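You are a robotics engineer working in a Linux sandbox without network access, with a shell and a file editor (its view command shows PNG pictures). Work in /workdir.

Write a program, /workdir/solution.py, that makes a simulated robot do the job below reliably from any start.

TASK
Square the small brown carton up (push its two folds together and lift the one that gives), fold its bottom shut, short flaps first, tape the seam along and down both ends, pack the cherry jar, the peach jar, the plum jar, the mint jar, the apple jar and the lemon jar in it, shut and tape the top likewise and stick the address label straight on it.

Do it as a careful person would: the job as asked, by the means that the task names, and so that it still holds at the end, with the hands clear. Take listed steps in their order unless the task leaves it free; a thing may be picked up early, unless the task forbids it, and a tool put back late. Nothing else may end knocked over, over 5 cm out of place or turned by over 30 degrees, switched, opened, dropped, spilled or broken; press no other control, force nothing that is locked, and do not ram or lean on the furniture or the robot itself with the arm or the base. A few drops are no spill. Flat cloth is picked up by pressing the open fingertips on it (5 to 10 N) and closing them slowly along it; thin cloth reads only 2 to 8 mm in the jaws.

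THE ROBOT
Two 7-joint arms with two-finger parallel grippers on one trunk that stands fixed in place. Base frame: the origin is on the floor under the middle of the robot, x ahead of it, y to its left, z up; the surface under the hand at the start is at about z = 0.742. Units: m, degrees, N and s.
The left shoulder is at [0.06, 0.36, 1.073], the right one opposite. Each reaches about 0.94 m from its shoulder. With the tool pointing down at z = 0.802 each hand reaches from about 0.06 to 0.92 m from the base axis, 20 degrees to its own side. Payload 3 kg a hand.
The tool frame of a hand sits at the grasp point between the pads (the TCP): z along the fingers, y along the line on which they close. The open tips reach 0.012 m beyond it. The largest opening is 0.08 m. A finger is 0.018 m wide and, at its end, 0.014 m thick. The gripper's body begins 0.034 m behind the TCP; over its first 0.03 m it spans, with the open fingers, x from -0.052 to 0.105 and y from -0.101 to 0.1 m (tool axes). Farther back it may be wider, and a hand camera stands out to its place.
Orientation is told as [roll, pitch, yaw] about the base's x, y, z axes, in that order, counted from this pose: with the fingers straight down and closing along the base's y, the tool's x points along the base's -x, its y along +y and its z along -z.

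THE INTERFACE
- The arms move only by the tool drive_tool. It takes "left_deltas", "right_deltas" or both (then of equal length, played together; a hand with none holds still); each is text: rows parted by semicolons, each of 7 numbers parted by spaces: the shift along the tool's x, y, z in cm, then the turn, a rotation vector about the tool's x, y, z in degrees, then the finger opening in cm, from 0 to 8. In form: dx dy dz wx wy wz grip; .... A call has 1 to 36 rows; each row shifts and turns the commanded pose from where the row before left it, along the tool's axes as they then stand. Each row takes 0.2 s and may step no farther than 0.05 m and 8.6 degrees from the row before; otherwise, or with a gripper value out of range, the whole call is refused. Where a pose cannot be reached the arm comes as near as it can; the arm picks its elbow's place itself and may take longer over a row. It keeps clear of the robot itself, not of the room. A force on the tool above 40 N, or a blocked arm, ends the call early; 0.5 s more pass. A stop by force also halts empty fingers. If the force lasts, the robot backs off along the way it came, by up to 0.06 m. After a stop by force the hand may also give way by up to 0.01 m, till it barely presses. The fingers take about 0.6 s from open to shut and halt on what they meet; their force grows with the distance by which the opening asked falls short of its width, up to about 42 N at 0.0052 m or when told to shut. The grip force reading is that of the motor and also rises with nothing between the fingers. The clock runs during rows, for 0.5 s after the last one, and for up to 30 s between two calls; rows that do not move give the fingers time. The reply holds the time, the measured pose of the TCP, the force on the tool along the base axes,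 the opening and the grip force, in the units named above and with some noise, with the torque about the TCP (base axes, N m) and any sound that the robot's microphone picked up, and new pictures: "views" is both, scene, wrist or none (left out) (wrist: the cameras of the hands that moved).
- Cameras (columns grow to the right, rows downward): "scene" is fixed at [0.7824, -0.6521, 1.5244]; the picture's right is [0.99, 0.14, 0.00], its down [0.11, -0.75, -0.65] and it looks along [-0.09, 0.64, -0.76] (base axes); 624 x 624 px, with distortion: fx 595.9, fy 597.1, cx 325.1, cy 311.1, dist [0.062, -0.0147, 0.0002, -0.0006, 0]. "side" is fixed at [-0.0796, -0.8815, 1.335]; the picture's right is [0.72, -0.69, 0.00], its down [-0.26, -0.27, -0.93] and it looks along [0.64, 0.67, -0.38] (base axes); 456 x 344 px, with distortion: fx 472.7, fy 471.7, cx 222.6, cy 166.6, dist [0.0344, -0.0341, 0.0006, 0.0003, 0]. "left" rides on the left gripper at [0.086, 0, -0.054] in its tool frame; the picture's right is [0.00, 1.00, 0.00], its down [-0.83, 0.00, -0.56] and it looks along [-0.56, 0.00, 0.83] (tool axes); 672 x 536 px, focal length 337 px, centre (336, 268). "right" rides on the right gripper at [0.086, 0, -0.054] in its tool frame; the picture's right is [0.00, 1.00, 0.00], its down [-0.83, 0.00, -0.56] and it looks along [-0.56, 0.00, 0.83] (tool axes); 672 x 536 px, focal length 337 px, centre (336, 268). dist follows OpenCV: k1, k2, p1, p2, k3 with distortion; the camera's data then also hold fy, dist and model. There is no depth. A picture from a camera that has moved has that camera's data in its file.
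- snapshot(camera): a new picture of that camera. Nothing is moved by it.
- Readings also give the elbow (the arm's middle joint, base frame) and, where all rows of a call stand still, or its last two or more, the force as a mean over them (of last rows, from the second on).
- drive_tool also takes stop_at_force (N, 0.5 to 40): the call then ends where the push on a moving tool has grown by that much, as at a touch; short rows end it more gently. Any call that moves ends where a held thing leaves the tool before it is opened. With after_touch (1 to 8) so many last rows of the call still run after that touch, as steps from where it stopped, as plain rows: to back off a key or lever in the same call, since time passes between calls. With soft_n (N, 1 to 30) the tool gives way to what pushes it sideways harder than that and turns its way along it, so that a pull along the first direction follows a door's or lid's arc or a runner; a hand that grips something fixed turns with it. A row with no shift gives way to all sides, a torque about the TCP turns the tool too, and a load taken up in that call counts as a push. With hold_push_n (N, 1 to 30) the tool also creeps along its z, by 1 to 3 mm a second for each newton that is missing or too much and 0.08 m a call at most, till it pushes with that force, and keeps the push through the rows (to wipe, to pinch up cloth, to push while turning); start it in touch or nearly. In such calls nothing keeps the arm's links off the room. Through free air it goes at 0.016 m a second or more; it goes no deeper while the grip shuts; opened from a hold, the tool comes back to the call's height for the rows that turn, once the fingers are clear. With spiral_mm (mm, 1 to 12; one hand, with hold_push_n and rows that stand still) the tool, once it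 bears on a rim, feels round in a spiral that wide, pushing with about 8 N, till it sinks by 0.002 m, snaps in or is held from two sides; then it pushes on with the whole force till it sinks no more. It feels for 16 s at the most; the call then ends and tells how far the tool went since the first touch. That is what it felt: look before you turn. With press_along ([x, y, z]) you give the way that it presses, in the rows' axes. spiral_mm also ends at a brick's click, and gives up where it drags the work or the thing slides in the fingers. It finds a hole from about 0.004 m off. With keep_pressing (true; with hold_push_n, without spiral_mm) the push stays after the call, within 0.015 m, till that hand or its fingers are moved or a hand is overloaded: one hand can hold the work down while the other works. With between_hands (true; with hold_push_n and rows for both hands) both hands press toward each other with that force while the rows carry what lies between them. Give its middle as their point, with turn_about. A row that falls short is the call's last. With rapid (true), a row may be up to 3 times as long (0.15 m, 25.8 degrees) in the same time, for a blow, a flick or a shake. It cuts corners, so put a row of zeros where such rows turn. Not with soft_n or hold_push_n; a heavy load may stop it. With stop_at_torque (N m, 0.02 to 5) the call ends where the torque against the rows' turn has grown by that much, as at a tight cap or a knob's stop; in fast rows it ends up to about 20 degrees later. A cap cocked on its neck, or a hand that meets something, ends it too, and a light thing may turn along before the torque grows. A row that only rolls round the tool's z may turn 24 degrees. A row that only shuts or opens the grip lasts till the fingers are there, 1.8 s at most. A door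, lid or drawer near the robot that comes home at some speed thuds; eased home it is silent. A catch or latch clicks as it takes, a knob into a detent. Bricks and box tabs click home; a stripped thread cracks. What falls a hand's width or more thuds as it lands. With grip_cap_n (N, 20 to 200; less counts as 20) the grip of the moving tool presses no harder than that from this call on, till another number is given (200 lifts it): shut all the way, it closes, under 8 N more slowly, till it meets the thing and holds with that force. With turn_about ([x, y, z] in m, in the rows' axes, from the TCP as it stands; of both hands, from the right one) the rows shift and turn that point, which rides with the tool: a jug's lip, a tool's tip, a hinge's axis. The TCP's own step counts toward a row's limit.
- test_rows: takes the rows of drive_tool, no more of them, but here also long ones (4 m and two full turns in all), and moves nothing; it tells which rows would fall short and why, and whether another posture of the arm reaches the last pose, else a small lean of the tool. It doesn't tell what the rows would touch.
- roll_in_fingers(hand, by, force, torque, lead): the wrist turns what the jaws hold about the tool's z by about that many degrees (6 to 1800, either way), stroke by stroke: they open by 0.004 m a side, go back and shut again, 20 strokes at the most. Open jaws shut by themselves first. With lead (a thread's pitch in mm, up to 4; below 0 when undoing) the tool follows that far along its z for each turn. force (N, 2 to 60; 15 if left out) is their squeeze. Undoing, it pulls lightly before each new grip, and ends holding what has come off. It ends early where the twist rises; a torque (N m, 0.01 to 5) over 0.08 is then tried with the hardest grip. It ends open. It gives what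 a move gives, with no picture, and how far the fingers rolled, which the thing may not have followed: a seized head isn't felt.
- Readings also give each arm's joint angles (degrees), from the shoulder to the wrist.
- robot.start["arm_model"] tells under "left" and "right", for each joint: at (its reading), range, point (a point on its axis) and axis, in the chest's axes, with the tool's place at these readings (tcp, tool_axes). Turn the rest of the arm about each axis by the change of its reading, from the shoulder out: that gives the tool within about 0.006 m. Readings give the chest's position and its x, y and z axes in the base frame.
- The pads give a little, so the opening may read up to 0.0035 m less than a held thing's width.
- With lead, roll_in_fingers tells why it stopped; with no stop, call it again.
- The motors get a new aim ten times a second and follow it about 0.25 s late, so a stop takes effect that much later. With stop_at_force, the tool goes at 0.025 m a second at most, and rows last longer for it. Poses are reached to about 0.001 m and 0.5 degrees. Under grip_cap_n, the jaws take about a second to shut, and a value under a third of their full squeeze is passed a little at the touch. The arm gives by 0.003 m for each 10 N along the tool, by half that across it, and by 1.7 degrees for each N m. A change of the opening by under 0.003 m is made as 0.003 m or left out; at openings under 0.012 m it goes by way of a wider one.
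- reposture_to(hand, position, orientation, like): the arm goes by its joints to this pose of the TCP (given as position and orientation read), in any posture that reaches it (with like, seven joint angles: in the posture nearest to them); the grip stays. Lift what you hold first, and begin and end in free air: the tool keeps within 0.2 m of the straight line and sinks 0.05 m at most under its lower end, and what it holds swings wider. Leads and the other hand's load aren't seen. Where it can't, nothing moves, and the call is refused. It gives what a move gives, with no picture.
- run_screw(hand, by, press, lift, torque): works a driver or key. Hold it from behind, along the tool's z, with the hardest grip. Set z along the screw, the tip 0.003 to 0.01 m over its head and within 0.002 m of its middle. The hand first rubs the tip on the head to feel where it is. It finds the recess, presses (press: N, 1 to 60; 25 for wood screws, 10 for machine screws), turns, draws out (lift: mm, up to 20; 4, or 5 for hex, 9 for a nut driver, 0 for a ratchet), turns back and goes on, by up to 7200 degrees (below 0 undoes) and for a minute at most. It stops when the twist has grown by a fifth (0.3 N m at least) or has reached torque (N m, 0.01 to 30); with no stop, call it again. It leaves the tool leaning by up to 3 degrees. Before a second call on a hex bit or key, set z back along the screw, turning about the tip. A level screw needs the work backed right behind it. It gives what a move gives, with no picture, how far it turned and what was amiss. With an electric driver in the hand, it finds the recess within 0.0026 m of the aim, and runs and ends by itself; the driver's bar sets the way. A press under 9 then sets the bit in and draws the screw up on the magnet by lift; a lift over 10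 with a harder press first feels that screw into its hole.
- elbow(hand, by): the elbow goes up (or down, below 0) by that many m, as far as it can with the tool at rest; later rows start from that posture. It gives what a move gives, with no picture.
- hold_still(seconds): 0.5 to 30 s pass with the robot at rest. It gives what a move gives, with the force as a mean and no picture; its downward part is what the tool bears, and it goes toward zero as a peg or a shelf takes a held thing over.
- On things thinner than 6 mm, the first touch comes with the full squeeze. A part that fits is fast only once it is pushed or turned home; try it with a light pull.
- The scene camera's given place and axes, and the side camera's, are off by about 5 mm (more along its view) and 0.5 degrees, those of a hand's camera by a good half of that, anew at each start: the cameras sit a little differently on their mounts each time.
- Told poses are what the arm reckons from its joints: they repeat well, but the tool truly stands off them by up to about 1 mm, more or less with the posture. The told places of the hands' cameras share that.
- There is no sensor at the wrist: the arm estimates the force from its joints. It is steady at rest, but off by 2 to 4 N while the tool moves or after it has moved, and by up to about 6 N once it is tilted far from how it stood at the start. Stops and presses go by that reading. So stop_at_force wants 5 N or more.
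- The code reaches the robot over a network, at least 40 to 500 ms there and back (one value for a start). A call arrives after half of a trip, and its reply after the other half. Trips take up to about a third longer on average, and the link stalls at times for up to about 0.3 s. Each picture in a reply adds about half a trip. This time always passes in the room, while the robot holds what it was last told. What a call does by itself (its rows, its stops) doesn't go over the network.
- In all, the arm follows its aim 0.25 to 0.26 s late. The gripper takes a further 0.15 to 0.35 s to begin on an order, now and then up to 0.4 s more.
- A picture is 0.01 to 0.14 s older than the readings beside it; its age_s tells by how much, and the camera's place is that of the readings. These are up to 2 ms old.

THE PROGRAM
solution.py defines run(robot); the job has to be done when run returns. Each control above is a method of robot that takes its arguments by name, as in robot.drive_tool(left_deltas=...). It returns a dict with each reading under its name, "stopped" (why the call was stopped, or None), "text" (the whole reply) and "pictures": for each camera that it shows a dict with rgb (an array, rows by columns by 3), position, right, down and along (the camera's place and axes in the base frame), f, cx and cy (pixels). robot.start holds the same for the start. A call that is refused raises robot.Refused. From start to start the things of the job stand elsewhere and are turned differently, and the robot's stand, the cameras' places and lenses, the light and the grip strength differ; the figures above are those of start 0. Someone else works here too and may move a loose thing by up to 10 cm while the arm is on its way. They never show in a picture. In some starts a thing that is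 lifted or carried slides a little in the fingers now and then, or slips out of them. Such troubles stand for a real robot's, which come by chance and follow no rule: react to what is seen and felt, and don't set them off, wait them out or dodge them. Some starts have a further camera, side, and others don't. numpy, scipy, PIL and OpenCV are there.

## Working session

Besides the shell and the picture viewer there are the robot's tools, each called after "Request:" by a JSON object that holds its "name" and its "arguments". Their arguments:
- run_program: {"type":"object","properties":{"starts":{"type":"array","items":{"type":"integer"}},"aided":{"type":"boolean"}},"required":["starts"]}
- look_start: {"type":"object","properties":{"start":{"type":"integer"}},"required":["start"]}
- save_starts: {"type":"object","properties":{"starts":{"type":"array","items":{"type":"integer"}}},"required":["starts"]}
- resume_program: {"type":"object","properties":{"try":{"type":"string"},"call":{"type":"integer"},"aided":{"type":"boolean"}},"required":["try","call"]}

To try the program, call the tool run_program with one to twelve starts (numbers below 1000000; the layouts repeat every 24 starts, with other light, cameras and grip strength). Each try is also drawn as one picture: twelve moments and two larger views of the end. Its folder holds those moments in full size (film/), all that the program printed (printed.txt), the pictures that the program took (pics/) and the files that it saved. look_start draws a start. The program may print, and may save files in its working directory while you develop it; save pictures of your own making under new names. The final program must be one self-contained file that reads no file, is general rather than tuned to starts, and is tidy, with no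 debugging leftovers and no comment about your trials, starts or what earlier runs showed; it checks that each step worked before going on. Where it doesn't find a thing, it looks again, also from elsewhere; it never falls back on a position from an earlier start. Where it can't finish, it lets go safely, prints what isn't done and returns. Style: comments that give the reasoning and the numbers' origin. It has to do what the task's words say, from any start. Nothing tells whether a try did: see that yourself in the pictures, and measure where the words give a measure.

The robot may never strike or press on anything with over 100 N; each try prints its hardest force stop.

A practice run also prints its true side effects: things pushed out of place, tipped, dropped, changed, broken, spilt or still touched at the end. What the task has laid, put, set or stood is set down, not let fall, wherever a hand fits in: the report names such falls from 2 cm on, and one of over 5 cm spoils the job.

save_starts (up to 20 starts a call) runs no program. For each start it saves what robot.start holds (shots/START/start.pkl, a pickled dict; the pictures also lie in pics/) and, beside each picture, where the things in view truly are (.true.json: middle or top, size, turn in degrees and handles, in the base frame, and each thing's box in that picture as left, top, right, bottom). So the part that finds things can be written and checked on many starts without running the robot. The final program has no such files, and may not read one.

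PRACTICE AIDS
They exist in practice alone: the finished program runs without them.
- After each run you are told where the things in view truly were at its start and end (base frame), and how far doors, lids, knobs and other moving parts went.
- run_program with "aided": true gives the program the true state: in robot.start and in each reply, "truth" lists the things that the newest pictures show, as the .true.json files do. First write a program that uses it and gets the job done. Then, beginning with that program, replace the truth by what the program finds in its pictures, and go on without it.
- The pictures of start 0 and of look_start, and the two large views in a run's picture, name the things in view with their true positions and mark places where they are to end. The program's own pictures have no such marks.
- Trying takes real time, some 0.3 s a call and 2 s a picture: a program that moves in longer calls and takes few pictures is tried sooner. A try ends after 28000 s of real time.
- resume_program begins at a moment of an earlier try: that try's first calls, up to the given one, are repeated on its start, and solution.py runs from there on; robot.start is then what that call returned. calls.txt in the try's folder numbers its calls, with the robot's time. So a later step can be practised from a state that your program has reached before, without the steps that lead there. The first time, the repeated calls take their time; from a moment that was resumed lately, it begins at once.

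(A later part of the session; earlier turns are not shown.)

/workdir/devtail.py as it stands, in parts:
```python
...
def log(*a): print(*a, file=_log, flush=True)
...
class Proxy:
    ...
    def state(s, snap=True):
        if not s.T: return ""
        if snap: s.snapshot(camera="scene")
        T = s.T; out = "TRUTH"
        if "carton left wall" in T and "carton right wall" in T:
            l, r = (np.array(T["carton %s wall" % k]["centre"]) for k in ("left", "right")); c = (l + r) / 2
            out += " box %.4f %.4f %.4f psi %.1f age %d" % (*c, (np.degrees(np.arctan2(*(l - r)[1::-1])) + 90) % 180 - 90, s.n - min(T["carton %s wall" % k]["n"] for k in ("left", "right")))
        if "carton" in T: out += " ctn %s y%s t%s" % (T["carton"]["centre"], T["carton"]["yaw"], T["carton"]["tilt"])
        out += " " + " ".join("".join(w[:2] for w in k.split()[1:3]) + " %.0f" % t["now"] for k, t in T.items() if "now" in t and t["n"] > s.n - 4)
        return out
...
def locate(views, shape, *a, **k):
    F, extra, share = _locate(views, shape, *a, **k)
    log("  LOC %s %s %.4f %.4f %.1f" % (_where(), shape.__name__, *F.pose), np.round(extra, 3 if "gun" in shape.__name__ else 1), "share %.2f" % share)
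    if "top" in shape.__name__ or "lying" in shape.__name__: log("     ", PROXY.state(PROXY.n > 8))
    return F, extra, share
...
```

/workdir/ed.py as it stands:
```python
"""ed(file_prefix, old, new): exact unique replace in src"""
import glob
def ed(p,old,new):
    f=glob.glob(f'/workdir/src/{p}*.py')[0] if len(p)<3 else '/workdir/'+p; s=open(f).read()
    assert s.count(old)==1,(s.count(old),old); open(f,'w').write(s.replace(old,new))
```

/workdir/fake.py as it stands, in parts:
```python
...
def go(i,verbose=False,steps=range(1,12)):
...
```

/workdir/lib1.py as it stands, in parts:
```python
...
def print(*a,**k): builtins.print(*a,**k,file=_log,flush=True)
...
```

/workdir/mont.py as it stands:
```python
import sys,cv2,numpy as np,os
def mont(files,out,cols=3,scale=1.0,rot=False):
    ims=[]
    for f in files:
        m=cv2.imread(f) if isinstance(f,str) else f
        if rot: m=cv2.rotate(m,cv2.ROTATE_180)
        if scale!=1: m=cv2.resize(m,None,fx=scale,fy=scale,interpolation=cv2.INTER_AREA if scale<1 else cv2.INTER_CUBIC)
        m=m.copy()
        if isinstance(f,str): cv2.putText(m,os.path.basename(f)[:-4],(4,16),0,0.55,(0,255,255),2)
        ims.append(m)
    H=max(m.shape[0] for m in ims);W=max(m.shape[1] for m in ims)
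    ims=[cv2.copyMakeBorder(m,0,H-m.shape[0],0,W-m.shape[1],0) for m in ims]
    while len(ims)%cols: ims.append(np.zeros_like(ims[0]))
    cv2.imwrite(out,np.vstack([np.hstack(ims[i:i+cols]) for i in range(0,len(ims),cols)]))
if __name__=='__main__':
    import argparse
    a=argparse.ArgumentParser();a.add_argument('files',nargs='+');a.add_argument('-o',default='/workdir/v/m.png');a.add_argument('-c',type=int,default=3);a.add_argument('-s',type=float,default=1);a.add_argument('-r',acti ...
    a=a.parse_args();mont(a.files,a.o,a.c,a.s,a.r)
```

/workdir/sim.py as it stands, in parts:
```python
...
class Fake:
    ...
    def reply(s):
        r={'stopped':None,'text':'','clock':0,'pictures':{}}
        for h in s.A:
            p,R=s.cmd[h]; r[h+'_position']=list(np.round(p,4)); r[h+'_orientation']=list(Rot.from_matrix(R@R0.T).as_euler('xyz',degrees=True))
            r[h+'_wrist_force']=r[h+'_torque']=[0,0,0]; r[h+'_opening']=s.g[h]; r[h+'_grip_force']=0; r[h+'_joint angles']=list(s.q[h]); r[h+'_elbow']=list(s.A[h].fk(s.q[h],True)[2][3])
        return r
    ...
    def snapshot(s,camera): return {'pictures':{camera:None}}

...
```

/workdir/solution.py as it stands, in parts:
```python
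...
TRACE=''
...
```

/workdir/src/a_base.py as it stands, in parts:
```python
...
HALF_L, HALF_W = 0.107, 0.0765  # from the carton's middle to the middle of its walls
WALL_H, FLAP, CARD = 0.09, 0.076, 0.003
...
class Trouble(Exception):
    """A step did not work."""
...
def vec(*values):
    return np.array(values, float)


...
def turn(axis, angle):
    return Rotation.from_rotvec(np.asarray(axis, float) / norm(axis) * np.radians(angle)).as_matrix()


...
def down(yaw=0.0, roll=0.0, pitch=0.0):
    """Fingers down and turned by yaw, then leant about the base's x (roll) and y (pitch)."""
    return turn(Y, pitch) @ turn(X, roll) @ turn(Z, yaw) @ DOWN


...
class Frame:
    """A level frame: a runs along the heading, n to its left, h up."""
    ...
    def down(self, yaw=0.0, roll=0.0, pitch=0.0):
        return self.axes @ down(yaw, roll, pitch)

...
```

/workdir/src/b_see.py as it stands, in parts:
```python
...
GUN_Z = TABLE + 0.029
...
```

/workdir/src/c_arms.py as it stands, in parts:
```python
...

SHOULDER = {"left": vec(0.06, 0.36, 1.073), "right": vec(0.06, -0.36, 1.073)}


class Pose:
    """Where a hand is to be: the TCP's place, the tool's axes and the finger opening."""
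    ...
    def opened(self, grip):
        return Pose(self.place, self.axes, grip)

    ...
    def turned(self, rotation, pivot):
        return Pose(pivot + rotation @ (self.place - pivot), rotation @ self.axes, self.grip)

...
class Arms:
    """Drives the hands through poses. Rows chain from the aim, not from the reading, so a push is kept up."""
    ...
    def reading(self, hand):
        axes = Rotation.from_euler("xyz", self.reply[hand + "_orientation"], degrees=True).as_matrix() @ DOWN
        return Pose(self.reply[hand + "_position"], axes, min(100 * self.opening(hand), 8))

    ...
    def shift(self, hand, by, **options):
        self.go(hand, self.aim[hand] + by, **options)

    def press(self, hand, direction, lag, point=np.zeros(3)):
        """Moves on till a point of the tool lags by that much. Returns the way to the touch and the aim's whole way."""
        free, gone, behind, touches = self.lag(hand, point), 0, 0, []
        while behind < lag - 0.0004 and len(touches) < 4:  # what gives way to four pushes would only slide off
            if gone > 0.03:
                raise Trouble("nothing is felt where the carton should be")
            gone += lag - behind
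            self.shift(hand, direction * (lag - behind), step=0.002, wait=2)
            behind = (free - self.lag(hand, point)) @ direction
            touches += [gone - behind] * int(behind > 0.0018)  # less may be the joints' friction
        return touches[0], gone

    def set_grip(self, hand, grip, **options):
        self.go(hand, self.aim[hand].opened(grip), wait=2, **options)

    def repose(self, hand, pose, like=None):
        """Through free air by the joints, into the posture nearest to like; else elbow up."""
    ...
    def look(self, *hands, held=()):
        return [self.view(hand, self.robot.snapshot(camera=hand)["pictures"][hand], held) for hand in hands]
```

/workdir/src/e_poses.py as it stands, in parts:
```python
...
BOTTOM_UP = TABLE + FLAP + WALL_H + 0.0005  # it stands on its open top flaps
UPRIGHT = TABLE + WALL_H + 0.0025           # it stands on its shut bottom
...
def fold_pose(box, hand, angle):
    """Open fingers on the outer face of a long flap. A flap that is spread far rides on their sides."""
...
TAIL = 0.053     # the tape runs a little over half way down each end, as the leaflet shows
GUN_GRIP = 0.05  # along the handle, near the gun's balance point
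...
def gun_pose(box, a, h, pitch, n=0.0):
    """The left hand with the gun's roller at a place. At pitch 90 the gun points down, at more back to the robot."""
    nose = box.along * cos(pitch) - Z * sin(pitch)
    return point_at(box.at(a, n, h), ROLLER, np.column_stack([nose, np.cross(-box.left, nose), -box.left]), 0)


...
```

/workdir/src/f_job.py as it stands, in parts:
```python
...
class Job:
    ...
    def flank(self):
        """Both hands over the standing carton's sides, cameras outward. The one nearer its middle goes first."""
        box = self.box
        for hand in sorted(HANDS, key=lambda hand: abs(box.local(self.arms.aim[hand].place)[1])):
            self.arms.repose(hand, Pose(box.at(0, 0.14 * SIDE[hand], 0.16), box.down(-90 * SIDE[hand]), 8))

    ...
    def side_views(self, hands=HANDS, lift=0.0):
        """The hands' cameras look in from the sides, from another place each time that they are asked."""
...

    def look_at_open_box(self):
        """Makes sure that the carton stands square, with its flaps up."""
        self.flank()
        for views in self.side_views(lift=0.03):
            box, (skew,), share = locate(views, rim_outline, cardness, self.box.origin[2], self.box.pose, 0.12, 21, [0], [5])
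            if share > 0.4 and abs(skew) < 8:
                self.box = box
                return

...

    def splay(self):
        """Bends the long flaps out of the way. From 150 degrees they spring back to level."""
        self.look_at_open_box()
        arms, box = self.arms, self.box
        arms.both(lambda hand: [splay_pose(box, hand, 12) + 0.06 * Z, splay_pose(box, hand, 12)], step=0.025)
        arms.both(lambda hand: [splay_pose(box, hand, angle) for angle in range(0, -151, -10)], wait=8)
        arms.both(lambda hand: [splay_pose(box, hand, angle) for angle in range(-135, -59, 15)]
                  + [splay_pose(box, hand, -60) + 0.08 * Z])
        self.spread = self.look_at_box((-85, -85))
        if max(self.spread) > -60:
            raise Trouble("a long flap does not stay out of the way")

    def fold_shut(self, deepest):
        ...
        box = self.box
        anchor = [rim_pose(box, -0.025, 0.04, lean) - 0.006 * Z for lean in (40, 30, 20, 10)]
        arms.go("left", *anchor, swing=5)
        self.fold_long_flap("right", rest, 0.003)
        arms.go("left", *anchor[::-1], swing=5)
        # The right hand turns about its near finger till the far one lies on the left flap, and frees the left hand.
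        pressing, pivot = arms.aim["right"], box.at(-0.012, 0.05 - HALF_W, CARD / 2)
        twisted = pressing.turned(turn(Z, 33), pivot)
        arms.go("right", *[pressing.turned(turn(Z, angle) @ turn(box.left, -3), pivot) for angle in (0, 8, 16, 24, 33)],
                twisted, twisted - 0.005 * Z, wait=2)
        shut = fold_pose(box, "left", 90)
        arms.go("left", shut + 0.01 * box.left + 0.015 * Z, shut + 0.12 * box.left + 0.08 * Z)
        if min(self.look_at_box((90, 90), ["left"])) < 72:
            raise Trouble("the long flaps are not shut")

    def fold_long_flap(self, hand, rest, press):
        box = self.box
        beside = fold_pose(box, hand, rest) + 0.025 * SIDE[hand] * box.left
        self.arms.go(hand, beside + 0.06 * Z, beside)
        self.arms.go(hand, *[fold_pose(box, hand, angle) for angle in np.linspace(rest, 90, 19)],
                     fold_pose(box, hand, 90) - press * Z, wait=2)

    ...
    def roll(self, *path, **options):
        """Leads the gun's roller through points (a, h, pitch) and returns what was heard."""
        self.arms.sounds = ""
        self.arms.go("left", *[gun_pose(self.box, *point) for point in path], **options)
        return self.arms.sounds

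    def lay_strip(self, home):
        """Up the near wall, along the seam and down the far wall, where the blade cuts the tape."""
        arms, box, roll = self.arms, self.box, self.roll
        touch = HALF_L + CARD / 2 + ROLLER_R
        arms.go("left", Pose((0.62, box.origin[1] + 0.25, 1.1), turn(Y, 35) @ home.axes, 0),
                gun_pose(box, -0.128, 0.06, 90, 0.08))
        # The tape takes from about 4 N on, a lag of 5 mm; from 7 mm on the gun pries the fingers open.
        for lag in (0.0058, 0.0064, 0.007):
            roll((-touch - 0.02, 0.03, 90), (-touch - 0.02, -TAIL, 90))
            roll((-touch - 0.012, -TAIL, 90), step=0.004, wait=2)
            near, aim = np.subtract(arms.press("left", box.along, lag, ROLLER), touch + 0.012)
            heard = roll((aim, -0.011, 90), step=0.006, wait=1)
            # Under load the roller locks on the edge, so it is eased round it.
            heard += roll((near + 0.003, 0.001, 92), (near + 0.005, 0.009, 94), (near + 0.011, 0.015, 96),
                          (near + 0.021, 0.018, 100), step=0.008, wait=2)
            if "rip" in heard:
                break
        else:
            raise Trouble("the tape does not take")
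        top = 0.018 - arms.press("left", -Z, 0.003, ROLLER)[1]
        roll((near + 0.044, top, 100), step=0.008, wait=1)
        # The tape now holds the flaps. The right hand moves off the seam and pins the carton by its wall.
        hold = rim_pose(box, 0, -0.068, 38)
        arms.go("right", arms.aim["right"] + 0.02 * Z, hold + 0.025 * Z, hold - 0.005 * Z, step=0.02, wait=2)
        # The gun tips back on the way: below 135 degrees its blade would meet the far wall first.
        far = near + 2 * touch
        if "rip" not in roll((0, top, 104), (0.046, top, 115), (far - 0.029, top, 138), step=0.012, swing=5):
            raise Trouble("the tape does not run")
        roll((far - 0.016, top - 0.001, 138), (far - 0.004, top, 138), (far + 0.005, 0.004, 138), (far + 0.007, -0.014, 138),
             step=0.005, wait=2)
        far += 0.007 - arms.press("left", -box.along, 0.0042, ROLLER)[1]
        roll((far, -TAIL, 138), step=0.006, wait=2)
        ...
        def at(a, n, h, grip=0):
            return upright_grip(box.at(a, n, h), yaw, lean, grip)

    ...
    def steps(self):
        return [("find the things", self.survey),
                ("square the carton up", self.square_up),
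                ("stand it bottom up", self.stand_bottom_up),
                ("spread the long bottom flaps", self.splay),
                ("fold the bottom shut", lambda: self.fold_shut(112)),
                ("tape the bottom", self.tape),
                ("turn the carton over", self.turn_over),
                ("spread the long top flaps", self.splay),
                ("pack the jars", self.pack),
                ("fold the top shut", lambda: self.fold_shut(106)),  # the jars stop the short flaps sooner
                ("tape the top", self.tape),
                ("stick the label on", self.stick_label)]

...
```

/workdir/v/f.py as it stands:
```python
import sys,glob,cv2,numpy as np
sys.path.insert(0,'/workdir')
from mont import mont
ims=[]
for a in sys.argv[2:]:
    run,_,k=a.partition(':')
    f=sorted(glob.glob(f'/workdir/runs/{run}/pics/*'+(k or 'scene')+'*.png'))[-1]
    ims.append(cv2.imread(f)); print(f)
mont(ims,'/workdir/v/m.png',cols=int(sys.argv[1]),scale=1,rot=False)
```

```bash
cd /workdir && cat > t1.py <<'E'
import sys; sys.argv=['x']
from fake import *
import kin
def test(cx,cy,psi,z,pitches,like=None):
    r=sim.Fake(wall=cy+0.52,q={'left':[5,8,0,112,0,50,-85],'right':[0,55,38,71,9,78,-114]}); r.verbose=False
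    A=Arms(r); box=Frame(cx,cy,psi,z)
    pressing=fold_pose(box,'right',90); pivot=box.at(-0.012,0.05-HALF_W,CARD/2)
    A.repose('right',pressing.turned(turn(Z,33),pivot),(0,55,38,71,9,78,-114))
    gun=Frame(0.69,cy+0.39,0,GUN_Z); home=Pose(gun.at(GUN_GRIP,0),gun.down(-180),0)
    A.repose('left',home+0.21*Z); A.go('left',home); r.extra=sim.GUN; A.go('left',home+0.15*Z)
    A.go('left',Pose((0.62,box.origin[1]+0.25,1.1),turn(Y,35)@home.axes,0),gun_pose(box,-0.128,0.06,90,0.08),gun_pose(box,-0.14,0.03,90))
    if like is not None: A.repose('left',A.aim['left'],like)
    r.verbose=True
    print('BOX',cx,cy,psi,z)
    for p in pitches: print(p,end=' '); A.go('left',gun_pose(box,-0.12,-TAIL,p))
    A.go('left',gun_pose(box,-0.12,0.01,92))
for z in (BOTTOM_UP,UPRIGHT):
  for cy,psi in((0.0,22),(0.08,17)):
    test(0.612,cy,psi,z,(90,80,70,60))
E
python3 t1.py
```

```text
BOX 0.612 0.0 22 0.9084999999999999
90   6 l arms 75 wall 91 l[13,2,24,142,144,59,-161]
80   7 l arms 86 wall 101 l[15,1,26,144,149,59,-173]
70   8 l arms 94 wall 102 llim 10 l[17,2,28,147,153,61,-187]
60   9 l arms 102 wall 104 llim 6 l[19,3,29,148,157,63,-201]
 10 l arms 65 wall 92 llim 10 l[14,-6,23,140,141,53,-150]
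BOX 0.612 0.08 17 0.9084999999999999
90   6 l arms 75 wall 161 l[5,-5,19,151,127,70,-153]
80   7 l arms 86 wall 167 l[7,-7,21,155,131,70,-165]
70   8 l arms 94 wall 171 l[8,-8,23,159,135,71,-178]
60   9 l arms 102 wall 173 l[9,-7,25,161,139,72,-192]
 10 l arms 65 wall 159 l[6,-13,18,150,124,66,-141]
BOX 0.612 0.0 22 0.8344999999999999
90   6 l arms 75 wall 106 l[16,14,20,141,144,66,-169]
80   7 l arms 86 wall 121 l[19,13,21,144,149,67,-182]
70   8 l arms 94 wall 125 llim 11 l[21,14,22,146,152,69,-195]
60   9 l arms 102 wall 132 llim 3 l[36,16,11,147,157,73,-206]
 10 l arms 65 wall 110 llim 10 l[28,4,8,141,144,61,-159]
BOX 0.612 0.08 17 0.8344999999999999
90   6 l arms 75 wall 167 l[7,8,15,149,127,74,-164]
80   7 l arms 86 wall 174 l[9,7,17,153,130,75,-176]
70   8 l arms 94 wall 180 l[11,8,18,156,134,77,-190]
60   9 l arms 102 wall 187 llim 5 l[13,10,19,158,137,79,-204]
 10 l arms 65 wall 165 l[8,-2,15,150,126,70,-152]
```

```bash
cd /workdir && python3 - <<'E'
from ed import ed
ed('f','''    def look_at_open_box(self):
        """Makes sure that the carton stands square, with its flaps up."""
        self.flank()
        for views in self.side_views(lift=0.03):
            box, (skew,), share = locate(views, rim_outline, cardness, self.box.origin[2], self.box.pose, 0.12, 21, [0], [5])
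            if share > 0.4 and abs(skew) < 8:
''','''    def look_at_open_box(self, lean):
        """Makes sure that the carton stands square, with its flaps up. From high up the fingers hide none of them."""
        self.flank()
        for views in self.side_views(lift=0.08):
            box, (_, skew), share = locate(views, rim_outline, cardness, self.box.origin[2], self.box.pose, 0.12, 21,
                                           [lean, 0], [4, 5])
            if share > 0.65 and abs(skew) < 8:
''')
ed('f','''    def splay(self):
        """Bends the long flaps out of the way. From 150 degrees they spring back to level."""
        self.look_at_open_box()
''','''    def splay(self, lean):
        """Bends the long flaps, which lean out by about that much, out of the way. From 150 degrees they spring back to level."""
        self.look_at_open_box(lean)
''')
ed('f','("spread the long bottom flaps", self.splay),','("spread the long bottom flaps", lambda: self.splay(11)),  # the pinching has bent them')
ed('f','("spread the long top flaps", self.splay),','("spread the long top flaps", lambda: self.splay(0)),')
ed('f','''        self.arms.go(hand, *[fold_pose(box, hand, angle) for angle in np.linspace(rest, 90, 19)],
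                     fold_pose(box, hand, 90) - press * Z, wait=2)''','''        self.arms.go(hand, *[fold_pose(box, hand, angle) for angle in np.linspace(rest, 76, 17)])
        # At 90 degrees the flap lands hard on the short ones.
        self.arms.go(hand, fold_pose(box, hand, 83), fold_pose(box, hand, 90), fold_pose(box, hand, 90) - press * Z,
                     step=CREEP, wait=2)''')
ed('f','''        arms.go("right", *[pressing.turned(turn(Z, angle) @ turn(box.left, -3), pivot) for angle in (0, 8, 16, 24, 33)],
                twisted, twisted - 0.005 * Z, wait=2)''','''        arms.go("right", *[pressing.turned(turn(Z, angle) @ turn(box.left, -3), pivot) for angle in (0, 8, 16, 24, 33)])
        arms.go("right", twisted, twisted - 0.005 * Z, step=CREEP, swing=1, wait=2)''')
ed('f','''        arms.go("right", arms.aim["right"] + 0.02 * Z, hold + 0.025 * Z, hold - 0.005 * Z, step=0.02, wait=2)''',
'''        arms.go("right", arms.aim["right"] + 0.02 * Z, hold + 0.025 * Z, hold + 0.006 * Z, step=0.02, wait=1)
        arms.go("right", hold - 0.005 * Z, step=CREEP, wait=2)''')
ed('c','''SHOULDER = {"left": vec(0.06, 0.36, 1.073), "right": vec(0.06, -0.36, 1.073)}
''','''SHOULDER = {"left": vec(0.06, 0.36, 1.073), "right": vec(0.06, -0.36, 1.073)}
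CREEP = 0.002  # a row's step onto something stiff: a touch at 3 cm/s already jolts the arm with 40 N
''')
ed('c','step=0.002, wait=2)','step=CREEP, wait=2)')
ed('f','''            roll((-touch - 0.02, 0.03, 90), (-touch - 0.02, -TAIL, 90))
            roll((-touch - 0.012, -TAIL, 90), step=0.004, wait=2)
''','''            roll((-touch - 0.02, 0.03, 90), (-touch - 0.02, -TAIL, 70))
            roll((-touch - 0.012, -TAIL, 70), step=0.004, wait=2)
''')
ed('f','''            heard = roll((aim, -0.011, 90), step=0.006, wait=1)
''','''            heard = roll((aim, -0.011, 70), step=0.006, wait=1)
''')
ed('f','''            heard += roll((near + 0.003, 0.001, 92), (near + 0.005, 0.009, 94), (near + 0.011, 0.015, 96),
                          (near + 0.021, 0.018, 100), step=0.008, wait=2)''','''            heard += roll((near + 0.003, 0.001, 76), (near + 0.005, 0.009, 84), (near + 0.011, 0.015, 92),
                          (near + 0.021, 0.018, 100), step=0.008, swing=4, wait=2)''')
s=open('devtail.py').read()
s=s.replace('''        out += " " + " ".join(''','''        if TRACE and "red tape gun" in T: g = T["red tape gun"]; return out.split("age")[0] + "GUN %s %s y%s t%s age %d" % (g["centre"], g["handles"][0], g["yaw"], g["tilt"], s.n - g["n"])
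        out += " " + " ".join(''')
open('devtail.py','w').write(s)
E
TRACE=lay_strip ./mk 5 061_start20:5 061_start22:5 061_start23:5
```

```text
('061_start20', 5) resume call 151
('061_start22', 5) resume call 171
('061_start23', 5) resume call 171
```

Request:
{"name": "resume_program", "arguments": {"try": "061_start20", "call": 151, "aided": true}}

```text
start 20: the program ran to its end; ended at 359 s after 60 calls; force stops 0; side effects: gift carton back bottom is still touched; gift carton front bottom is still touched; gift gun is still touched; picture: runs/062_start20/film.png
truly, at the start (base frame, m): cherry jar middle [0.628, 0.261, 0.77], turned 161.0 degrees; small brown carton inside top [0.679, 0.086, 0.82], turned -97.0 degrees; peach jar middle [0.729, 0.295, 0.77], turned -90.0 degrees; plum jar middle [0.823, 0.292, 0.77], turned -84.0 degrees; mint jar middle [0.674, -0.364, 0.77], turned 160.0 degrees; apple jar middle [0.633, -0.207, 0.77], turned 70.0 degrees; lemon jar middle [0.755, -0.215, 0.77], turned -62.0 degrees; address label middle [0.757, -0.335, 0.817], turned -90.0 degrees; label feeder middle [0.783, -0.335, 0.779], turned -90.0 degrees; small brown carton left bottom flap middle [0.643, 0.121, 0.75], turned to 0.0 degrees (shut 90.0, open 0.0); small brown carton front bottom flap middle [0.636, 0.091, 0.744], turned to 0.0 degrees (shut 90.0, open 0.0); small brown carton right wall middle [0.697, -0.098, 0.746], turned to 2.0 degrees (shut 90.0, open 0.0); small brown carton right bottom flap middle [0.618, -0.088, 0.746], turned to -0.0 degrees (shut 90.0, open 0.0); small brown carton back wall middle [0.701, -0.068, 0.753], turned to 178.0 degrees (shut 90.0, open 0.0); small brown carton back bottom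 flap middle [0.618, -0.058, 0.753], turned to 0.0 degrees (shut 90.0, open 0.0); small brown carton right top flap middle [0.777, -0.107, 0.746], turned to -0.0 degrees (shut 90.0, open 0.0)
truly, at the end (base frame, m): small brown carton middle [0.638, -0.044, 0.863], turned 17.0 degrees; cherry jar middle [0.592, 0.232, 0.77], turned 157.0 degrees; small brown carton inside top [0.615, 0.029, 0.903], turned 17.0 degrees; peach jar middle [0.593, 0.302, 0.77], turned -128.0 degrees; plum jar middle [0.823, 0.292, 0.77], turned -84.0 degrees; mint jar middle [0.674, -0.364, 0.77], turned 160.0 degrees; apple jar middle [0.592, -0.238, 0.77], turned 68.0 degrees; lemon jar middle [0.755, -0.215, 0.77], turned -62.0 degrees; address label middle [0.757, -0.335, 0.817], turned -90.0 degrees; small brown carton front bottom flap middle [0.627, -0.008, 0.909], turned to 90.3 degrees (shut 90.0, open 0.0); small brown carton right bottom flap middle [0.68, 0.049, 0.905], turned to 90.0 degrees (shut 90.0, open 0.0); small brown carton back bottom flap middle [0.603, 0.066, 0.909], turned to 90.3 degrees (shut 90.0, open 0.0); red tape gun middle [0.51, -0.028, 1.077], turned -90.0 degrees; small brown carton left bottom flap middle [0.549, 0.009, 0.905], turned to 90.0 degrees (shut 90.0, open 0.0); small brown carton right wall middle [0.717, 0.061, 0.863], turned to 90.4 degrees (shut 90.0, open 0.0); small brown carton back wall middle [0.591, 0.102, 0.863], turned to 89.6 degrees (shut 90.0, open 0.0)
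truly, parts that move: small brown carton left bottom flap turns from 90 (shut) to 0 (open) degrees: 0 at the start, 0 to 109.6 on the way, 90 at the end; small brown carton front bottom flap turns from 90 (shut) to 0 (open) degrees: 0 at the start, -152.2 to 90.3 on the way, 90.3 at the end; small brown carton right wall turns from 90 (shut) to 0 (open) degrees: 2 at the start, 2 to 135 on the way, 90.4 at the end; small brown carton right bottom flap turns from 90 (shut) to 0 (open) degrees: -0 at the start, -0 to 109.3 on the way, 90 at the end; small brown carton back wall turns from 90 (shut) to 0 (open) degrees: 178 at the start, 45 to 178 on the way, 89.6 at the end; small brown carton back bottom flap turns from 90 (shut) to 0 (open) degrees: 0 at the start, -146.4 to 90.3 on the way, 90.3 at the end; small brown carton right top flap turns from 90 (shut) to 0 (open) degrees: -0 at the start, -0 to 0.9 on the way, 0.9 at the end; small brown carton left wall turns from 90 (shut) to 0 (open) degrees: 2 at the start, 2 to 135 on the way, 90.3 at the end
```

Request:
{"name": "resume_program", "arguments": {"try": "061_start22", "call": 171, "aided": true}}

```text
start 22: the program ran to its end; ended at 438 s after 60 calls; force stops 0; side effects: gift carton back bottom is still touched; gift carton front bottom is still touched; gift gun is still touched; picture: runs/063_start22/film.png
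truly, at the start (base frame, m): cherry jar middle [0.606, 0.252, 0.77], turned -53.0 degrees; small brown carton inside top [0.677, 0.097, 0.82], turned -91.0 degrees; peach jar middle [0.68, 0.242, 0.77], turned -95.0 degrees; plum jar middle [0.764, 0.249, 0.77], turned 76.0 degrees; mint jar middle [0.665, -0.329, 0.77], turned -163.0 degrees; apple jar middle [0.703, -0.209, 0.77], turned -83.0 degrees; lemon jar middle [0.633, -0.226, 0.77], turned -171.0 degrees; address label middle [0.841, -0.287, 0.817], turned -96.0 degrees; small brown carton left bottom flap middle [0.638, 0.128, 0.75], turned to 0.0 degrees (shut 90.0, open 0.0); small brown carton front bottom flap middle [0.633, 0.098, 0.744], turned to 0.0 degrees (shut 90.0, open 0.0); small brown carton left wall middle [0.718, 0.126, 0.75], turned to 2.0 degrees (shut 90.0, open 0.0); small brown carton right bottom flap middle [0.634, -0.082, 0.746], turned to -0.0 degrees (shut 90.0, open 0.0); small brown carton back bottom flap middle [0.63, -0.052, 0.753], turned to 0.0 degrees (shut 90.0, open 0.0); small brown carton right wall middle [0.714, -0.084, 0.746], turned to 2.0 degrees (shut 90.0, open 0.0); label feeder middle [0.867, -0.289, 0.779], turned -96.0 degrees; small brown carton back wall middle [0.714, -0.054, 0.753], turned to 178.0 degrees (shut 90.0, open 0.0)
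truly, at the end (base frame, m): small brown carton middle [0.633, -0.041, 0.863], turned 19.0 degrees; cherry jar middle [0.592, 0.312, 0.77], turned -53.0 degrees; small brown carton inside top [0.608, 0.031, 0.903], turned 19.0 degrees; peach jar middle [0.592, 0.482, 0.77], turned -26.0 degrees; plum jar middle [0.642, 0.363, 0.77], turned 131.0 degrees; mint jar middle [0.665, -0.329, 0.77], turned -163.0 degrees; apple jar middle [0.59, -0.288, 0.77], turned -89.0 degrees; lemon jar middle [0.633, -0.226, 0.77], turned -171.0 degrees; address label middle [0.841, -0.287, 0.817], turned -96.0 degrees; small brown carton right bottom flap middle [0.674, 0.054, 0.905], turned to 90.0 degrees (shut 90.0, open 0.0); small brown carton front bottom flap middle [0.621, -0.005, 0.909], turned to 90.3 degrees (shut 90.0, open 0.0); small brown carton back bottom flap middle [0.597, 0.068, 0.909], turned to 90.3 degrees (shut 90.0, open 0.0); red tape gun middle [0.506, -0.027, 1.076], turned -89.0 degrees; small brown carton left bottom flap middle [0.544, 0.009, 0.905], turned to 90.0 degrees (shut 90.0, open 0.0); small brown carton right wall middle [0.71, 0.067, 0.863], turned to 89.5 degrees (shut 90.0, open 0.0); small brown carton back wall middle [0.584, 0.104, 0.863], turned to 90.5 degrees (shut 90.0, open 0.0)
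truly, parts that move: small brown carton left bottom flap turns from 90 (shut) to 0 (open) degrees: 0 at the start, 0 to 110.1 on the way, 90 at the end; small brown carton front bottom flap turns from 90 (shut) to 0 (open) degrees: 0 at the start, -150.4 to 90.3 on the way, 90.3 at the end; small brown carton left wall turns from 90 (shut) to 0 (open) degrees: 2 at the start, 2 to 135 on the way, 89.4 at the end; small brown carton right bottom flap turns from 90 (shut) to 0 (open) degrees: -0 at the start, -0 to 108.6 on the way, 90 at the end; small brown carton back bottom flap turns from 90 (shut) to 0 (open) degrees: 0 at the start, -148.3 to 90.3 on the way, 90.3 at the end; small brown carton right wall turns from 90 (shut) to 0 (open) degrees: 2 at the start, 2 to 135 on the way, 89.5 at the end; small brown carton back wall turns from 90 (shut) to 0 (open) degrees: 178 at the start, 45 to 178 on the way, 90.5 at the end; small brown carton left top flap turns from 90 (shut) to 0 (open) degrees: 0 at the start, -1.3 to 0 on the way, -1.3 at the end
```

```bash
cd /workdir; W=130 ./D 062_start20 | sed -n 9,44p; W=130 ./D 063_start22 | sed -n 9,30p
```

```text
159 1265  F 0,1,-5 g22.1 ROL -0.3,-0.1,-1.1 T0.26 
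160 1266  F 1,-0,-5 g22.1 ROL -0.4,-0.4,-0.3 T0.42 
161 1290  F 2,3,-5 g22.1 ROL 0.9,2.0,-0.2 T-0.05 
         .6140 .0295 .8630 psi 17.2 GUN [.428, 0.03, 1.114] [.431, .076, 1.197] y-71.0 t117 
163 1283  F 1,3,-3 g22.1 ROL 0.3,-0.4,0.3 T-0.15 
164 1283  F 2,2,-3 g22.1 ROL 0.9,-0.2,-0.2 T0.06 
165 1296  F 1,2,-4 g22.1 ROL 0.2,-0.2,-0.4 T0.08 
         .6140 .0295 .8630 psi 17.2 GUN [.409, -0.06, .975] [.384, -.023, 1.059] y-39.0 t116 
167 1296  F 2,1,-4 g22.1 ROL 0.3,0.0,0.0 T0.13 
         .6140 .0295 .8630 psi 17.2 GUN [.414, -.058, .975] [.389, -.021, 1.059] y-39.0 t116 
169 1296  F -0,1,-3 g22.1 ROL -0.6,-0.5,-0.8 T0.11 
         .6140 .0295 .8630 psi 17.2 GUN [.419, -.057, .975] [.394, -0.02, 1.059] y-39.0 t116 
171 1296  F -3,0,-4 g22.1 ROL -2.9,-1.9,-1.9 T0.41 
         .6140 .0295 .8630 psi 17.2 GUN [.421, -.057, .975] [.398, -.019, 1.059] y-41.0 t116 
173 1296  F -4,-0,-4 g22.1 ROL -4.5,-2.1,-1.9 T0.44 
         .6140 .0295 .8630 psi 17.2 GUN [.422, -.057, .975] [0.4, -.018, 1.059] y-41.0 t116 
175 1296  F -4,1,-5 g22.1 ROL -4.6,-2.1,-1.9 T0.47 
         .6140 .0295 .8630 psi 17.2 GUN [.423, -.057, .975] [.401, -.018, 1.059] y-42.0 t116 
177 1283  F -2,-0,-4 g22.1 ROL -2.7,-3.6,-1.7 T0.53 
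178 1283  F -0,1,-4 g22.1 ROL 1.2,-0.1,-0.7 T-0.06 
179 1283  F 2,3,-3 g22.1 ROL -0.9,0.1,-1.5 T0.06 
180 1283  F 1,2,-3 g22.1 ROL -0.7,0.3,-1.2 T0.03 
181 1296  F 0,2,-5 g22.1 ROL -1.0,-0.4,-1.3 T0.03 
         .6140 .0295 .8630 psi 17.2 GUN [0.41, -0.06, .974] [.386, -.023, 1.058] y-39.0 t116 
183 1296  F 1,1,-4 g22.1 ROL -0.7,-0.1,-0.9 T0.06 
         .6140 .0295 .8630 psi 17.2 GUN [.416, -.058, .975] [.391, -.021, 1.059] y-39.0 t116 
185 1296  F -1,1,-3 g22.1 ROL -2.9,-0.7,-1.5 T0.33 
         .6140 .0295 .8630 psi 17.2 GUN [0.42, -.057, .975] [.397, -0.02, 1.059] y-40.0 t115 
187 1296  F -5,-1,-4 g22.1 ROL -4.7,-2.1,-1.9 T0.63 
         .6140 .0295 .8630 psi 17.2 GUN [.423, -.057, .974] [.401, -.019, 1.059] y-42.0 t116 
189 1296  F -5,1,-2 g22.1 ROL -5.4,-2.7,-2.2 T0.72 
         .6140 .0295 .8630 psi 17.2 GUN [.424, -.057, .975] [.403, -.018, 1.059] y-43.0 t116 
191 1296  F -4,-1,-4 g22.1 ROL -5.2,-3.8,-1.8 T0.72 
         .6140 .0300 .8630 psi 17.4 GUN [.426, -.057, .975] [.405, -.018, 1.059] y-43.0 t116 
193 1283  F -3,-2,-3 g22.1 ROL -3.2,-4.3,-1.0 T0.31 
194 1283  F -0,2,-3 g22.1 ROL 1.2,0.3,-0.9 T-0.15 
179 1265  F 0,0,-6 g22.0 ROL -0.9,-0.2,-1.1 T0.25 
180 1266  F -0,-0,-5 g22.0 ROL -0.7,0.1,-2.9 T0.17 
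181 1290  F -1,2,-2 g22.0 ROL 1.4,1.5,-0.9 T-0.06 
         .6080 .0320 .8630 psi 19.1 GUN [.422, .028, 1.113] [.423, .074, 1.196] y-70.0 t117 
183 1283  F 1,2,-2 g22.0 ROL -1.4,1.4,-1.2 T-0.03 
184 1283  F -2,3,-2 g22.0 ROL -0.1,0.3,-1.1 T-0.02 
185 1296  F -1,3,-2 g22.0 ROL -0.5,0.2,-1.4 T0.03 
         .6080 .0320 .8630 psi 19.1 GUN [.406, -.063, .974] [0.38, -.026, 1.058] y-37.0 t116 
187 1296  F -0,2,-2 g22.0 ROL -0.5,0.0,-1.2 T0.02 
         .6080 .0320 .8630 psi 19.1 GUN [.411, -.061, .974] [.386, -.024, 1.058] y-37.0 t116 
189 1296  F -2,-0,-2 g22.0 ROL -2.6,-1.4,-1.8 T0.33 
         .6080 .0320 .8630 psi 19.1 GUN [.415, -0.06, .975] [.391, -.022, 1.059] y-39.0 t116 
191 1296  F -3,-1,-2 g22.0 ROL -4.2,-2.6,-2.2 T0.59 
         .6080 .0320 .8630 psi 19.1 GUN [.418, -0.06, .975] [.394, -.022, 1.058] y-40.0 t116 
193 1296  F -4,-1,-3 g22.1 ROL -5.1,-2.6,-2.2 T0.61 
         .6080 .0320 .8630 psi 19.1 GUN [.418, -.059, .975] [.395, -.021, 1.059] y-40.0 t116 
195 1296  F -5,-2,-3 g22.1 ROL -5.1,-2.8,-2.5 T0.65 
         .6080 .0320 .8630 psi 19.1 GUN [.419, -.059, .975] [.396, -.021, 1.059] y-41.0 t116 
197 1283  F -4,1,-3 g22.1 ROL -4.3,-3.5,-1.9 T0.50 
198 1283  F -1,2,-2 g22.0 ROL 1.2,0.9,-0.7 T-0.15 
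199 1283  F 0,3,-1 g22.0 ROL 0.3,0.0,-0.7 T-0.06 
200 1283  F -0,2,-2 g22.0 ROL 1.2,0.4,-0.5 T0.03 
```

```bash
cd /workdir
cat > exp.py <<'E'
def gs(tag):
    P.snapshot(camera="scene"); g=P.T["red tape gun"]; R=arms.reading("left")
    c,h=((np.array(v)-R.place)@R.axes for v in (g["centre"],g["handles"][0]))
    log("   GUN",tag,"handle",np.round(h*1000),"droop %.0f"%np.degrees(np.arctan2((c-h)[2],(c-h)[0])),"age",P.n-g["n"],"grip",arms.reply["left_grip_force"],"t",arms.reply["clock"])
gun=job.room.gun
arms.repose("left", Pose(gun.at(GUN_GRIP, 0, 0.21), gun.down(-180), 8))
gun,_,sh=locate(arms.look("left"), gun_outline, redness, GUN_Z, gun.pose, 0.12, 21, [0.012], [0.003])
pose = Pose(gun.at(GUN_GRIP, 0), gun.down(-180), 5)
arms.go("left", pose + 0.05 * Z, step=0.03)
arms.go("left", pose, step=0.015, wait=1)
arms.look("left")
for tilt in (0,):
    p=Pose(gun.at(GUN_GRIP, 0,-0.008), gun.down(-180), 5)
    for d in range(5):
        arms.go("left",p-0.002*d*Z,step=0.002,wait=2)
    arms.look("left"); P.snapshot(camera="scene")
arms.go("left", pose, step=0.015, wait=1)
arms.set_grip("left", 0, grip_cap_n=200); gs("gripped")
for d in (0.005,0.005,0.01,0.02,0.03,0.03,0.03):
    arms.shift("left", d * Z, step=0.01); gs(d)
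arms.go("left",wait=20,*[arms.aim["left"]]); gs("wait")
raise Trouble("end")
E
EXP=exp.py ./mk 5 061_start20:5 061_start22:5 061_start23:5
```

```text
('061_start20', 5) resume call 151
('061_start22', 5) resume call 171
('061_start23', 5) resume call 171
```

Request:
{"name": "resume_program", "arguments": {"try": "061_start20", "call": 151, "aided": true}}

```text
start 20: the program ran to its end; ended at 307 s after 32 calls; force stops 0; side effects: gift carton back bottom is still touched; gift carton front bottom is still touched; gift gun is still touched; picture: runs/064_start20/film.png
truly, at the start (base frame, m): cherry jar middle [0.628, 0.261, 0.77], turned 161.0 degrees; small brown carton inside top [0.679, 0.086, 0.82], turned -97.0 degrees; peach jar middle [0.729, 0.295, 0.77], turned -90.0 degrees; plum jar middle [0.823, 0.292, 0.77], turned -84.0 degrees; mint jar middle [0.674, -0.364, 0.77], turned 160.0 degrees; apple jar middle [0.633, -0.207, 0.77], turned 70.0 degrees; lemon jar middle [0.755, -0.215, 0.77], turned -62.0 degrees; address label middle [0.757, -0.335, 0.817], turned -90.0 degrees; label feeder middle [0.783, -0.335, 0.779], turned -90.0 degrees; small brown carton left bottom flap middle [0.643, 0.121, 0.75], turned to 0.0 degrees (shut 90.0, open 0.0); small brown carton front bottom flap middle [0.636, 0.091, 0.744], turned to 0.0 degrees (shut 90.0, open 0.0); small brown carton right wall middle [0.697, -0.098, 0.746], turned to 2.0 degrees (shut 90.0, open 0.0); small brown carton right bottom flap middle [0.618, -0.088, 0.746], turned to -0.0 degrees (shut 90.0, open 0.0); small brown carton back wall middle [0.701, -0.068, 0.753], turned to 178.0 degrees (shut 90.0, open 0.0); small brown carton back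 bottom flap middle [0.618, -0.058, 0.753], turned to 0.0 degrees (shut 90.0, open 0.0); small brown carton right top flap middle [0.777, -0.107, 0.746], turned to -0.0 degrees (shut 90.0, open 0.0)
truly, at the end (base frame, m): small brown carton middle [0.637, -0.044, 0.863], turned 17.0 degrees; cherry jar middle [0.592, 0.232, 0.77], turned 157.0 degrees; small brown carton inside top [0.614, 0.029, 0.903], turned 17.0 degrees; peach jar middle [0.593, 0.302, 0.77], turned -128.0 degrees; plum jar middle [0.823, 0.292, 0.77], turned -84.0 degrees; mint jar middle [0.674, -0.364, 0.77], turned 160.0 degrees; apple jar middle [0.592, -0.238, 0.77], turned 68.0 degrees; lemon jar middle [0.755, -0.215, 0.77], turned -62.0 degrees; address label middle [0.757, -0.335, 0.817], turned -90.0 degrees; small brown carton front bottom flap middle [0.626, -0.007, 0.909], turned to 90.3 degrees (shut 90.0, open 0.0); small brown carton right bottom flap middle [0.68, 0.05, 0.905], turned to 90.0 degrees (shut 90.0, open 0.0); small brown carton back bottom flap middle [0.602, 0.066, 0.909], turned to 90.3 degrees (shut 90.0, open 0.0); red tape gun middle [0.767, 0.444, 0.892], turned -1.0 degrees; small brown carton left bottom flap middle [0.548, 0.009, 0.905], turned to 90.0 degrees (shut 90.0, open 0.0); small brown carton right wall middle [0.716, 0.061, 0.863], turned to 90.3 degrees (shut 90.0, open 0.0); small brown carton back wall middle [0.591, 0.103, 0.863], turned to 89.7 degrees (shut 90.0, open 0.0)
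truly, parts that move: small brown carton left bottom flap turns from 90 (shut) to 0 (open) degrees: 0 at the start, 0 to 90 on the way, 90 at the end; small brown carton front bottom flap turns from 90 (shut) to 0 (open) degrees: 0 at the start, 0 to 90.3 on the way, 90.3 at the end; small brown carton right wall turns from 90 (shut) to 0 (open) degrees: 2 at the start, 2 to 90.3 on the way, 90.3 at the end; small brown carton right bottom flap turns from 90 (shut) to 0 (open) degrees: -0 at the start, -0 to 90 on the way, 90 at the end; small brown carton back wall turns from 90 (shut) to 0 (open) degrees: 178 at the start, 89.7 to 178 on the way, 89.7 at the end; small brown carton back bottom flap turns from 90 (shut) to 0 (open) degrees: 0 at the start, 0 to 90.3 on the way, 90.3 at the end; small brown carton right top flap turns from 90 (shut) to 0 (open) degrees: -0 at the start, -0 to -0 on the way, -0 at the end; small brown carton left wall turns from 90 (shut) to 0 (open) degrees: 90.3 at the start, 90.3 to 90.3 on the way, 90.3 at the end
```

```bash
cd /workdir; Q=1 W=130 ./C 064_start20 resumed | sed -E 's/ROL.*//'; python3 v/f.py 3 064_start20:left | tail -1; ls runs/064_start20/pics | grep png | head
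```

```text
resumed from 061_start20 5
152  RP |l .725,.420,.981 lag -0.5,-0.3,0.3 g79.9 
  LOC  gun_outline .6737 .4279 -0.9 [.011] share 0.80
154   |l .724,.427,.822 lag -0.2,-0.0,0.5 g49.9 
155   |l .724,.427,.771 lag 0.1,-0.4,0.3 g49.9 
157   |l .723,.427,.763 lag -0.3,-0.1,0.4 g49.9 
158   |l .723,.427,.762 lag -0.7,-0.2,0.6 g49.9 
159   |l .723,.427,.760 lag -0.4,0.1,1.1 g49.9 
160   |l .724,.427,.758 lag 0.1,0.3,0.6 g49.9 
161   |l .724,.427,.757 lag 0.1,0.3,2.5 g49.9 
164   |l .724,.427,.772 lag 0.1,-0.2,0.6 g49.9 
165   |l .723,.427,.771 lag -0.7,-0.3,0.1 g22.1 
   GUN gripped handle [-49.  -1.   0.] droop 0 age 0 grip 24.5 t 291.0
167   |l .723,.427,.775 lag -0.6,0.2,-1.3 g22.1 
   GUN .005 handle [-48.  -0.   0.] droop 0 age 0 grip 25.0 t 292.2
169   |l .724,.427,.781 lag -0.1,-0.0,0.0 g22.1 
   GUN .005 handle [-49.  -0.   0.] droop 0 age 0 grip 25.0 t 293.5
171   |l .723,.427,.791 lag -0.9,0.4,-0.4 g22.1 
   GUN 0.01 handle [-49.   0.  -0.] droop -0 age 0 grip 24.4 t 294.7
173   |l .724,.427,.811 lag -0.1,0.1,0.2 g22.1 
   GUN 0.02 handle [-48.  -0.  -8.] droop 10 age 0 grip 24.7 t 296.2
175   |l .723,.427,.841 lag -0.6,0.2,-0.0 g22.1 
   GUN 0.03 handle [-48.  -0.  -9.] droop 11 age 0 grip 24.3 t 298.0
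177   |l .723,.427,.871 lag -0.7,0.3,-0.0 g22.1 
   GUN 0.03 handle [-48.   0.  -8.] droop 10 age 0 grip 24.4 t 299.6
179   |l .724,.427,.902 lag -0.2,0.1,0.7 g22.1 
   GUN 0.03 handle [-48.  -0.  -8.] droop 11 age 0 grip 24.6 t 301.3
181   |l .723,.427,.901 lag -0.7,-0.0,0.4 g22.1 
   GUN wait handle [-48.  -0.  -9.] droop 11 age 0 grip 25.1 t 306.6
== TROUBLE end ['<module>:22']
    TRUTH box .6140 .0290 .8630 psi 17.4 age 30 ctn [.637, -.044, .863] y17.0 t90 lebo 90 frbo 90 riwa 90 ribo 90 bawa 90 babo 90
/workdir/runs/064_start20/pics/197_left.png
185_scene.png
187_left.png
190_left.png
197_left.png
198_scene.png
201_scene.png
203_scene.png
205_scene.png
207_scene.png
209_scene.png
```

```bash
cd /workdir && cat > exp.py <<'E'
def gs(tag):
    P.snapshot(camera="scene"); g=P.T["red tape gun"]; R=arms.reading("left")
    c,h=((np.array(v)-R.place)@R.axes for v in (g["centre"],g["handles"][0]))
    log("   GUN",tag,"handle",np.round(h*1000),"droop %.0f"%np.degrees(np.arctan2((c-h)[2],(c-h)[0])),"age",P.n-g["n"],"t",arms.reply["clock"])
gun=job.room.gun; box=job.box
arms.repose("left", Pose(gun.at(GUN_GRIP, 0, 0.21), gun.down(-180), 8))
gun,_,sh=locate(arms.look("left"), gun_outline, redness, GUN_Z, gun.pose, 0.12, 21, [0.012], [0.003])
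pose = Pose(gun.at(GUN_GRIP, 0,-0.014), gun.down(-180), 5)
arms.go("left", pose + 0.06 * Z, step=0.03)
arms.go("left", pose+0.008*Z, step=0.015, wait=1)
arms.go("left", pose-0.001*Z, step=0.002, wait=2)
arms.set_grip("left", 0, grip_cap_n=200); gs("gripped"); arms.look("left")
for d in (0.02,0.13):
    arms.shift("left", d * Z, step=0.01 if d<0.1 else 0.03); gs(d)
arms.look("left")
home=pose.opened(0)
arms.go("left", Pose((0.62, box.origin[1] + 0.25, 1.1), turn(Y, 35) @ home.axes, 0)); gs("way")
arms.go("left",gun_pose(box, -0.128, 0.06, 90, 0.08)+0.014*box.left*-1); gs("down")
arms.go("left",gun_pose(box, -0.135, 0.03, 90, -0.014)); gs("near"); arms.look("left","right")
arms.go("left",gun_pose(box, -0.135, -0.05, 70, -0.014)); gs("near"); arms.look("left","right")
arms.go("left",wait=30,*[arms.aim["left"]]); gs("wait")
raise Trouble("end")
E
EXP=exp.py ./mk 5 061_start20:5 061_start22:5 061_start23:5
```

```text
('061_start20', 5) resume call 151
('061_start22', 5) resume call 171
('061_start23', 5) resume call 171
```

Request:
{"name": "resume_program", "arguments": {"try": "061_start20", "call": 151, "aided": true}}

```text
start 20: the program ran to its end; ended at 307 s after 28 calls; force stops 0; side effects: gift carton back bottom is still touched; gift carton front bottom is still touched; gift gun is still touched; picture: runs/065_start20/film.png
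truly, at the start (base frame, m): cherry jar middle [0.628, 0.261, 0.77], turned 161.0 degrees; small brown carton inside top [0.679, 0.086, 0.82], turned -97.0 degrees; peach jar middle [0.729, 0.295, 0.77], turned -90.0 degrees; plum jar middle [0.823, 0.292, 0.77], turned -84.0 degrees; mint jar middle [0.674, -0.364, 0.77], turned 160.0 degrees; apple jar middle [0.633, -0.207, 0.77], turned 70.0 degrees; lemon jar middle [0.755, -0.215, 0.77], turned -62.0 degrees; address label middle [0.757, -0.335, 0.817], turned -90.0 degrees; label feeder middle [0.783, -0.335, 0.779], turned -90.0 degrees; small brown carton left bottom flap middle [0.643, 0.121, 0.75], turned to 0.0 degrees (shut 90.0, open 0.0); small brown carton front bottom flap middle [0.636, 0.091, 0.744], turned to 0.0 degrees (shut 90.0, open 0.0); small brown carton right wall middle [0.697, -0.098, 0.746], turned to 2.0 degrees (shut 90.0, open 0.0); small brown carton right bottom flap middle [0.618, -0.088, 0.746], turned to -0.0 degrees (shut 90.0, open 0.0); small brown carton back wall middle [0.701, -0.068, 0.753], turned to 178.0 degrees (shut 90.0, open 0.0); small brown carton back bottom flap middle [0.618, -0.058, 0.753], turned to 0.0 degrees (shut 90.0, open 0.0); small brown carton right top flap middle [0.777, -0.107, 0.746], turned to -0.0 degrees (shut 90.0, open 0.0)
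truly, at the end (base frame, m): small brown carton middle [0.637, -0.044, 0.863], turned 17.0 degrees; small brown carton inside top [0.615, 0.029, 0.903], turned 17.0 degrees; peach jar middle [0.593, 0.302, 0.77], turned -128.0 degrees; plum jar middle [0.823, 0.292, 0.77], turned -84.0 degrees; mint jar middle [0.674, -0.364, 0.77], turned 160.0 degrees; apple jar middle [0.592, -0.238, 0.77], turned 68.0 degrees; lemon jar middle [0.755, -0.215, 0.77], turned -62.0 degrees; address label middle [0.757, -0.335, 0.817], turned -90.0 degrees; small brown carton front bottom flap middle [0.626, -0.008, 0.909], turned to 90.3 degrees (shut 90.0, open 0.0); small brown carton right bottom flap middle [0.68, 0.049, 0.905], turned to 90.0 degrees (shut 90.0, open 0.0); small brown carton back bottom flap middle [0.602, 0.066, 0.909], turned to 90.3 degrees (shut 90.0, open 0.0); red tape gun middle [0.401, -0.054, 0.972], turned -20.0 degrees; small brown carton left bottom flap middle [0.548, 0.009, 0.905], turned to 90.0 degrees (shut 90.0, open 0.0); small brown carton right wall middle [0.716, 0.061, 0.863], turned to 90.3 degrees (shut 90.0, open 0.0); small brown carton back wall middle [0.591, 0.102, 0.863], turned to 89.7 degrees (shut 90.0, open 0.0); small brown carton left wall middle [0.512, -0.003, 0.863], turned to 90.3 degrees (shut 90.0, open 0.0)
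truly, parts that move: small brown carton left bottom flap turns from 90 (shut) to 0 (open) degrees: 0 at the start, 0 to 90 on the way, 90 at the end; small brown carton front bottom flap turns from 90 (shut) to 0 (open) degrees: 0 at the start, 0 to 90.3 on the way, 90.3 at the end; small brown carton right wall turns from 90 (shut) to 0 (open) degrees: 2 at the start, 2 to 90.3 on the way, 90.3 at the end; small brown carton right bottom flap turns from 90 (shut) to 0 (open) degrees: -0 at the start, -0 to 90 on the way, 90 at the end; small brown carton back wall turns from 90 (shut) to 0 (open) degrees: 178 at the start, 89.7 to 178 on the way, 89.7 at the end; small brown carton back bottom flap turns from 90 (shut) to 0 (open) degrees: 0 at the start, 0 to 90.3 on the way, 90.3 at the end; small brown carton right top flap turns from 90 (shut) to 0 (open) degrees: -0 at the start, -0 to -0 on the way, -0 at the end; small brown carton left wall turns from 90 (shut) to 0 (open) degrees: 90.3 at the start, 90.3 to 90.3 on the way, 90.3 at the end
```

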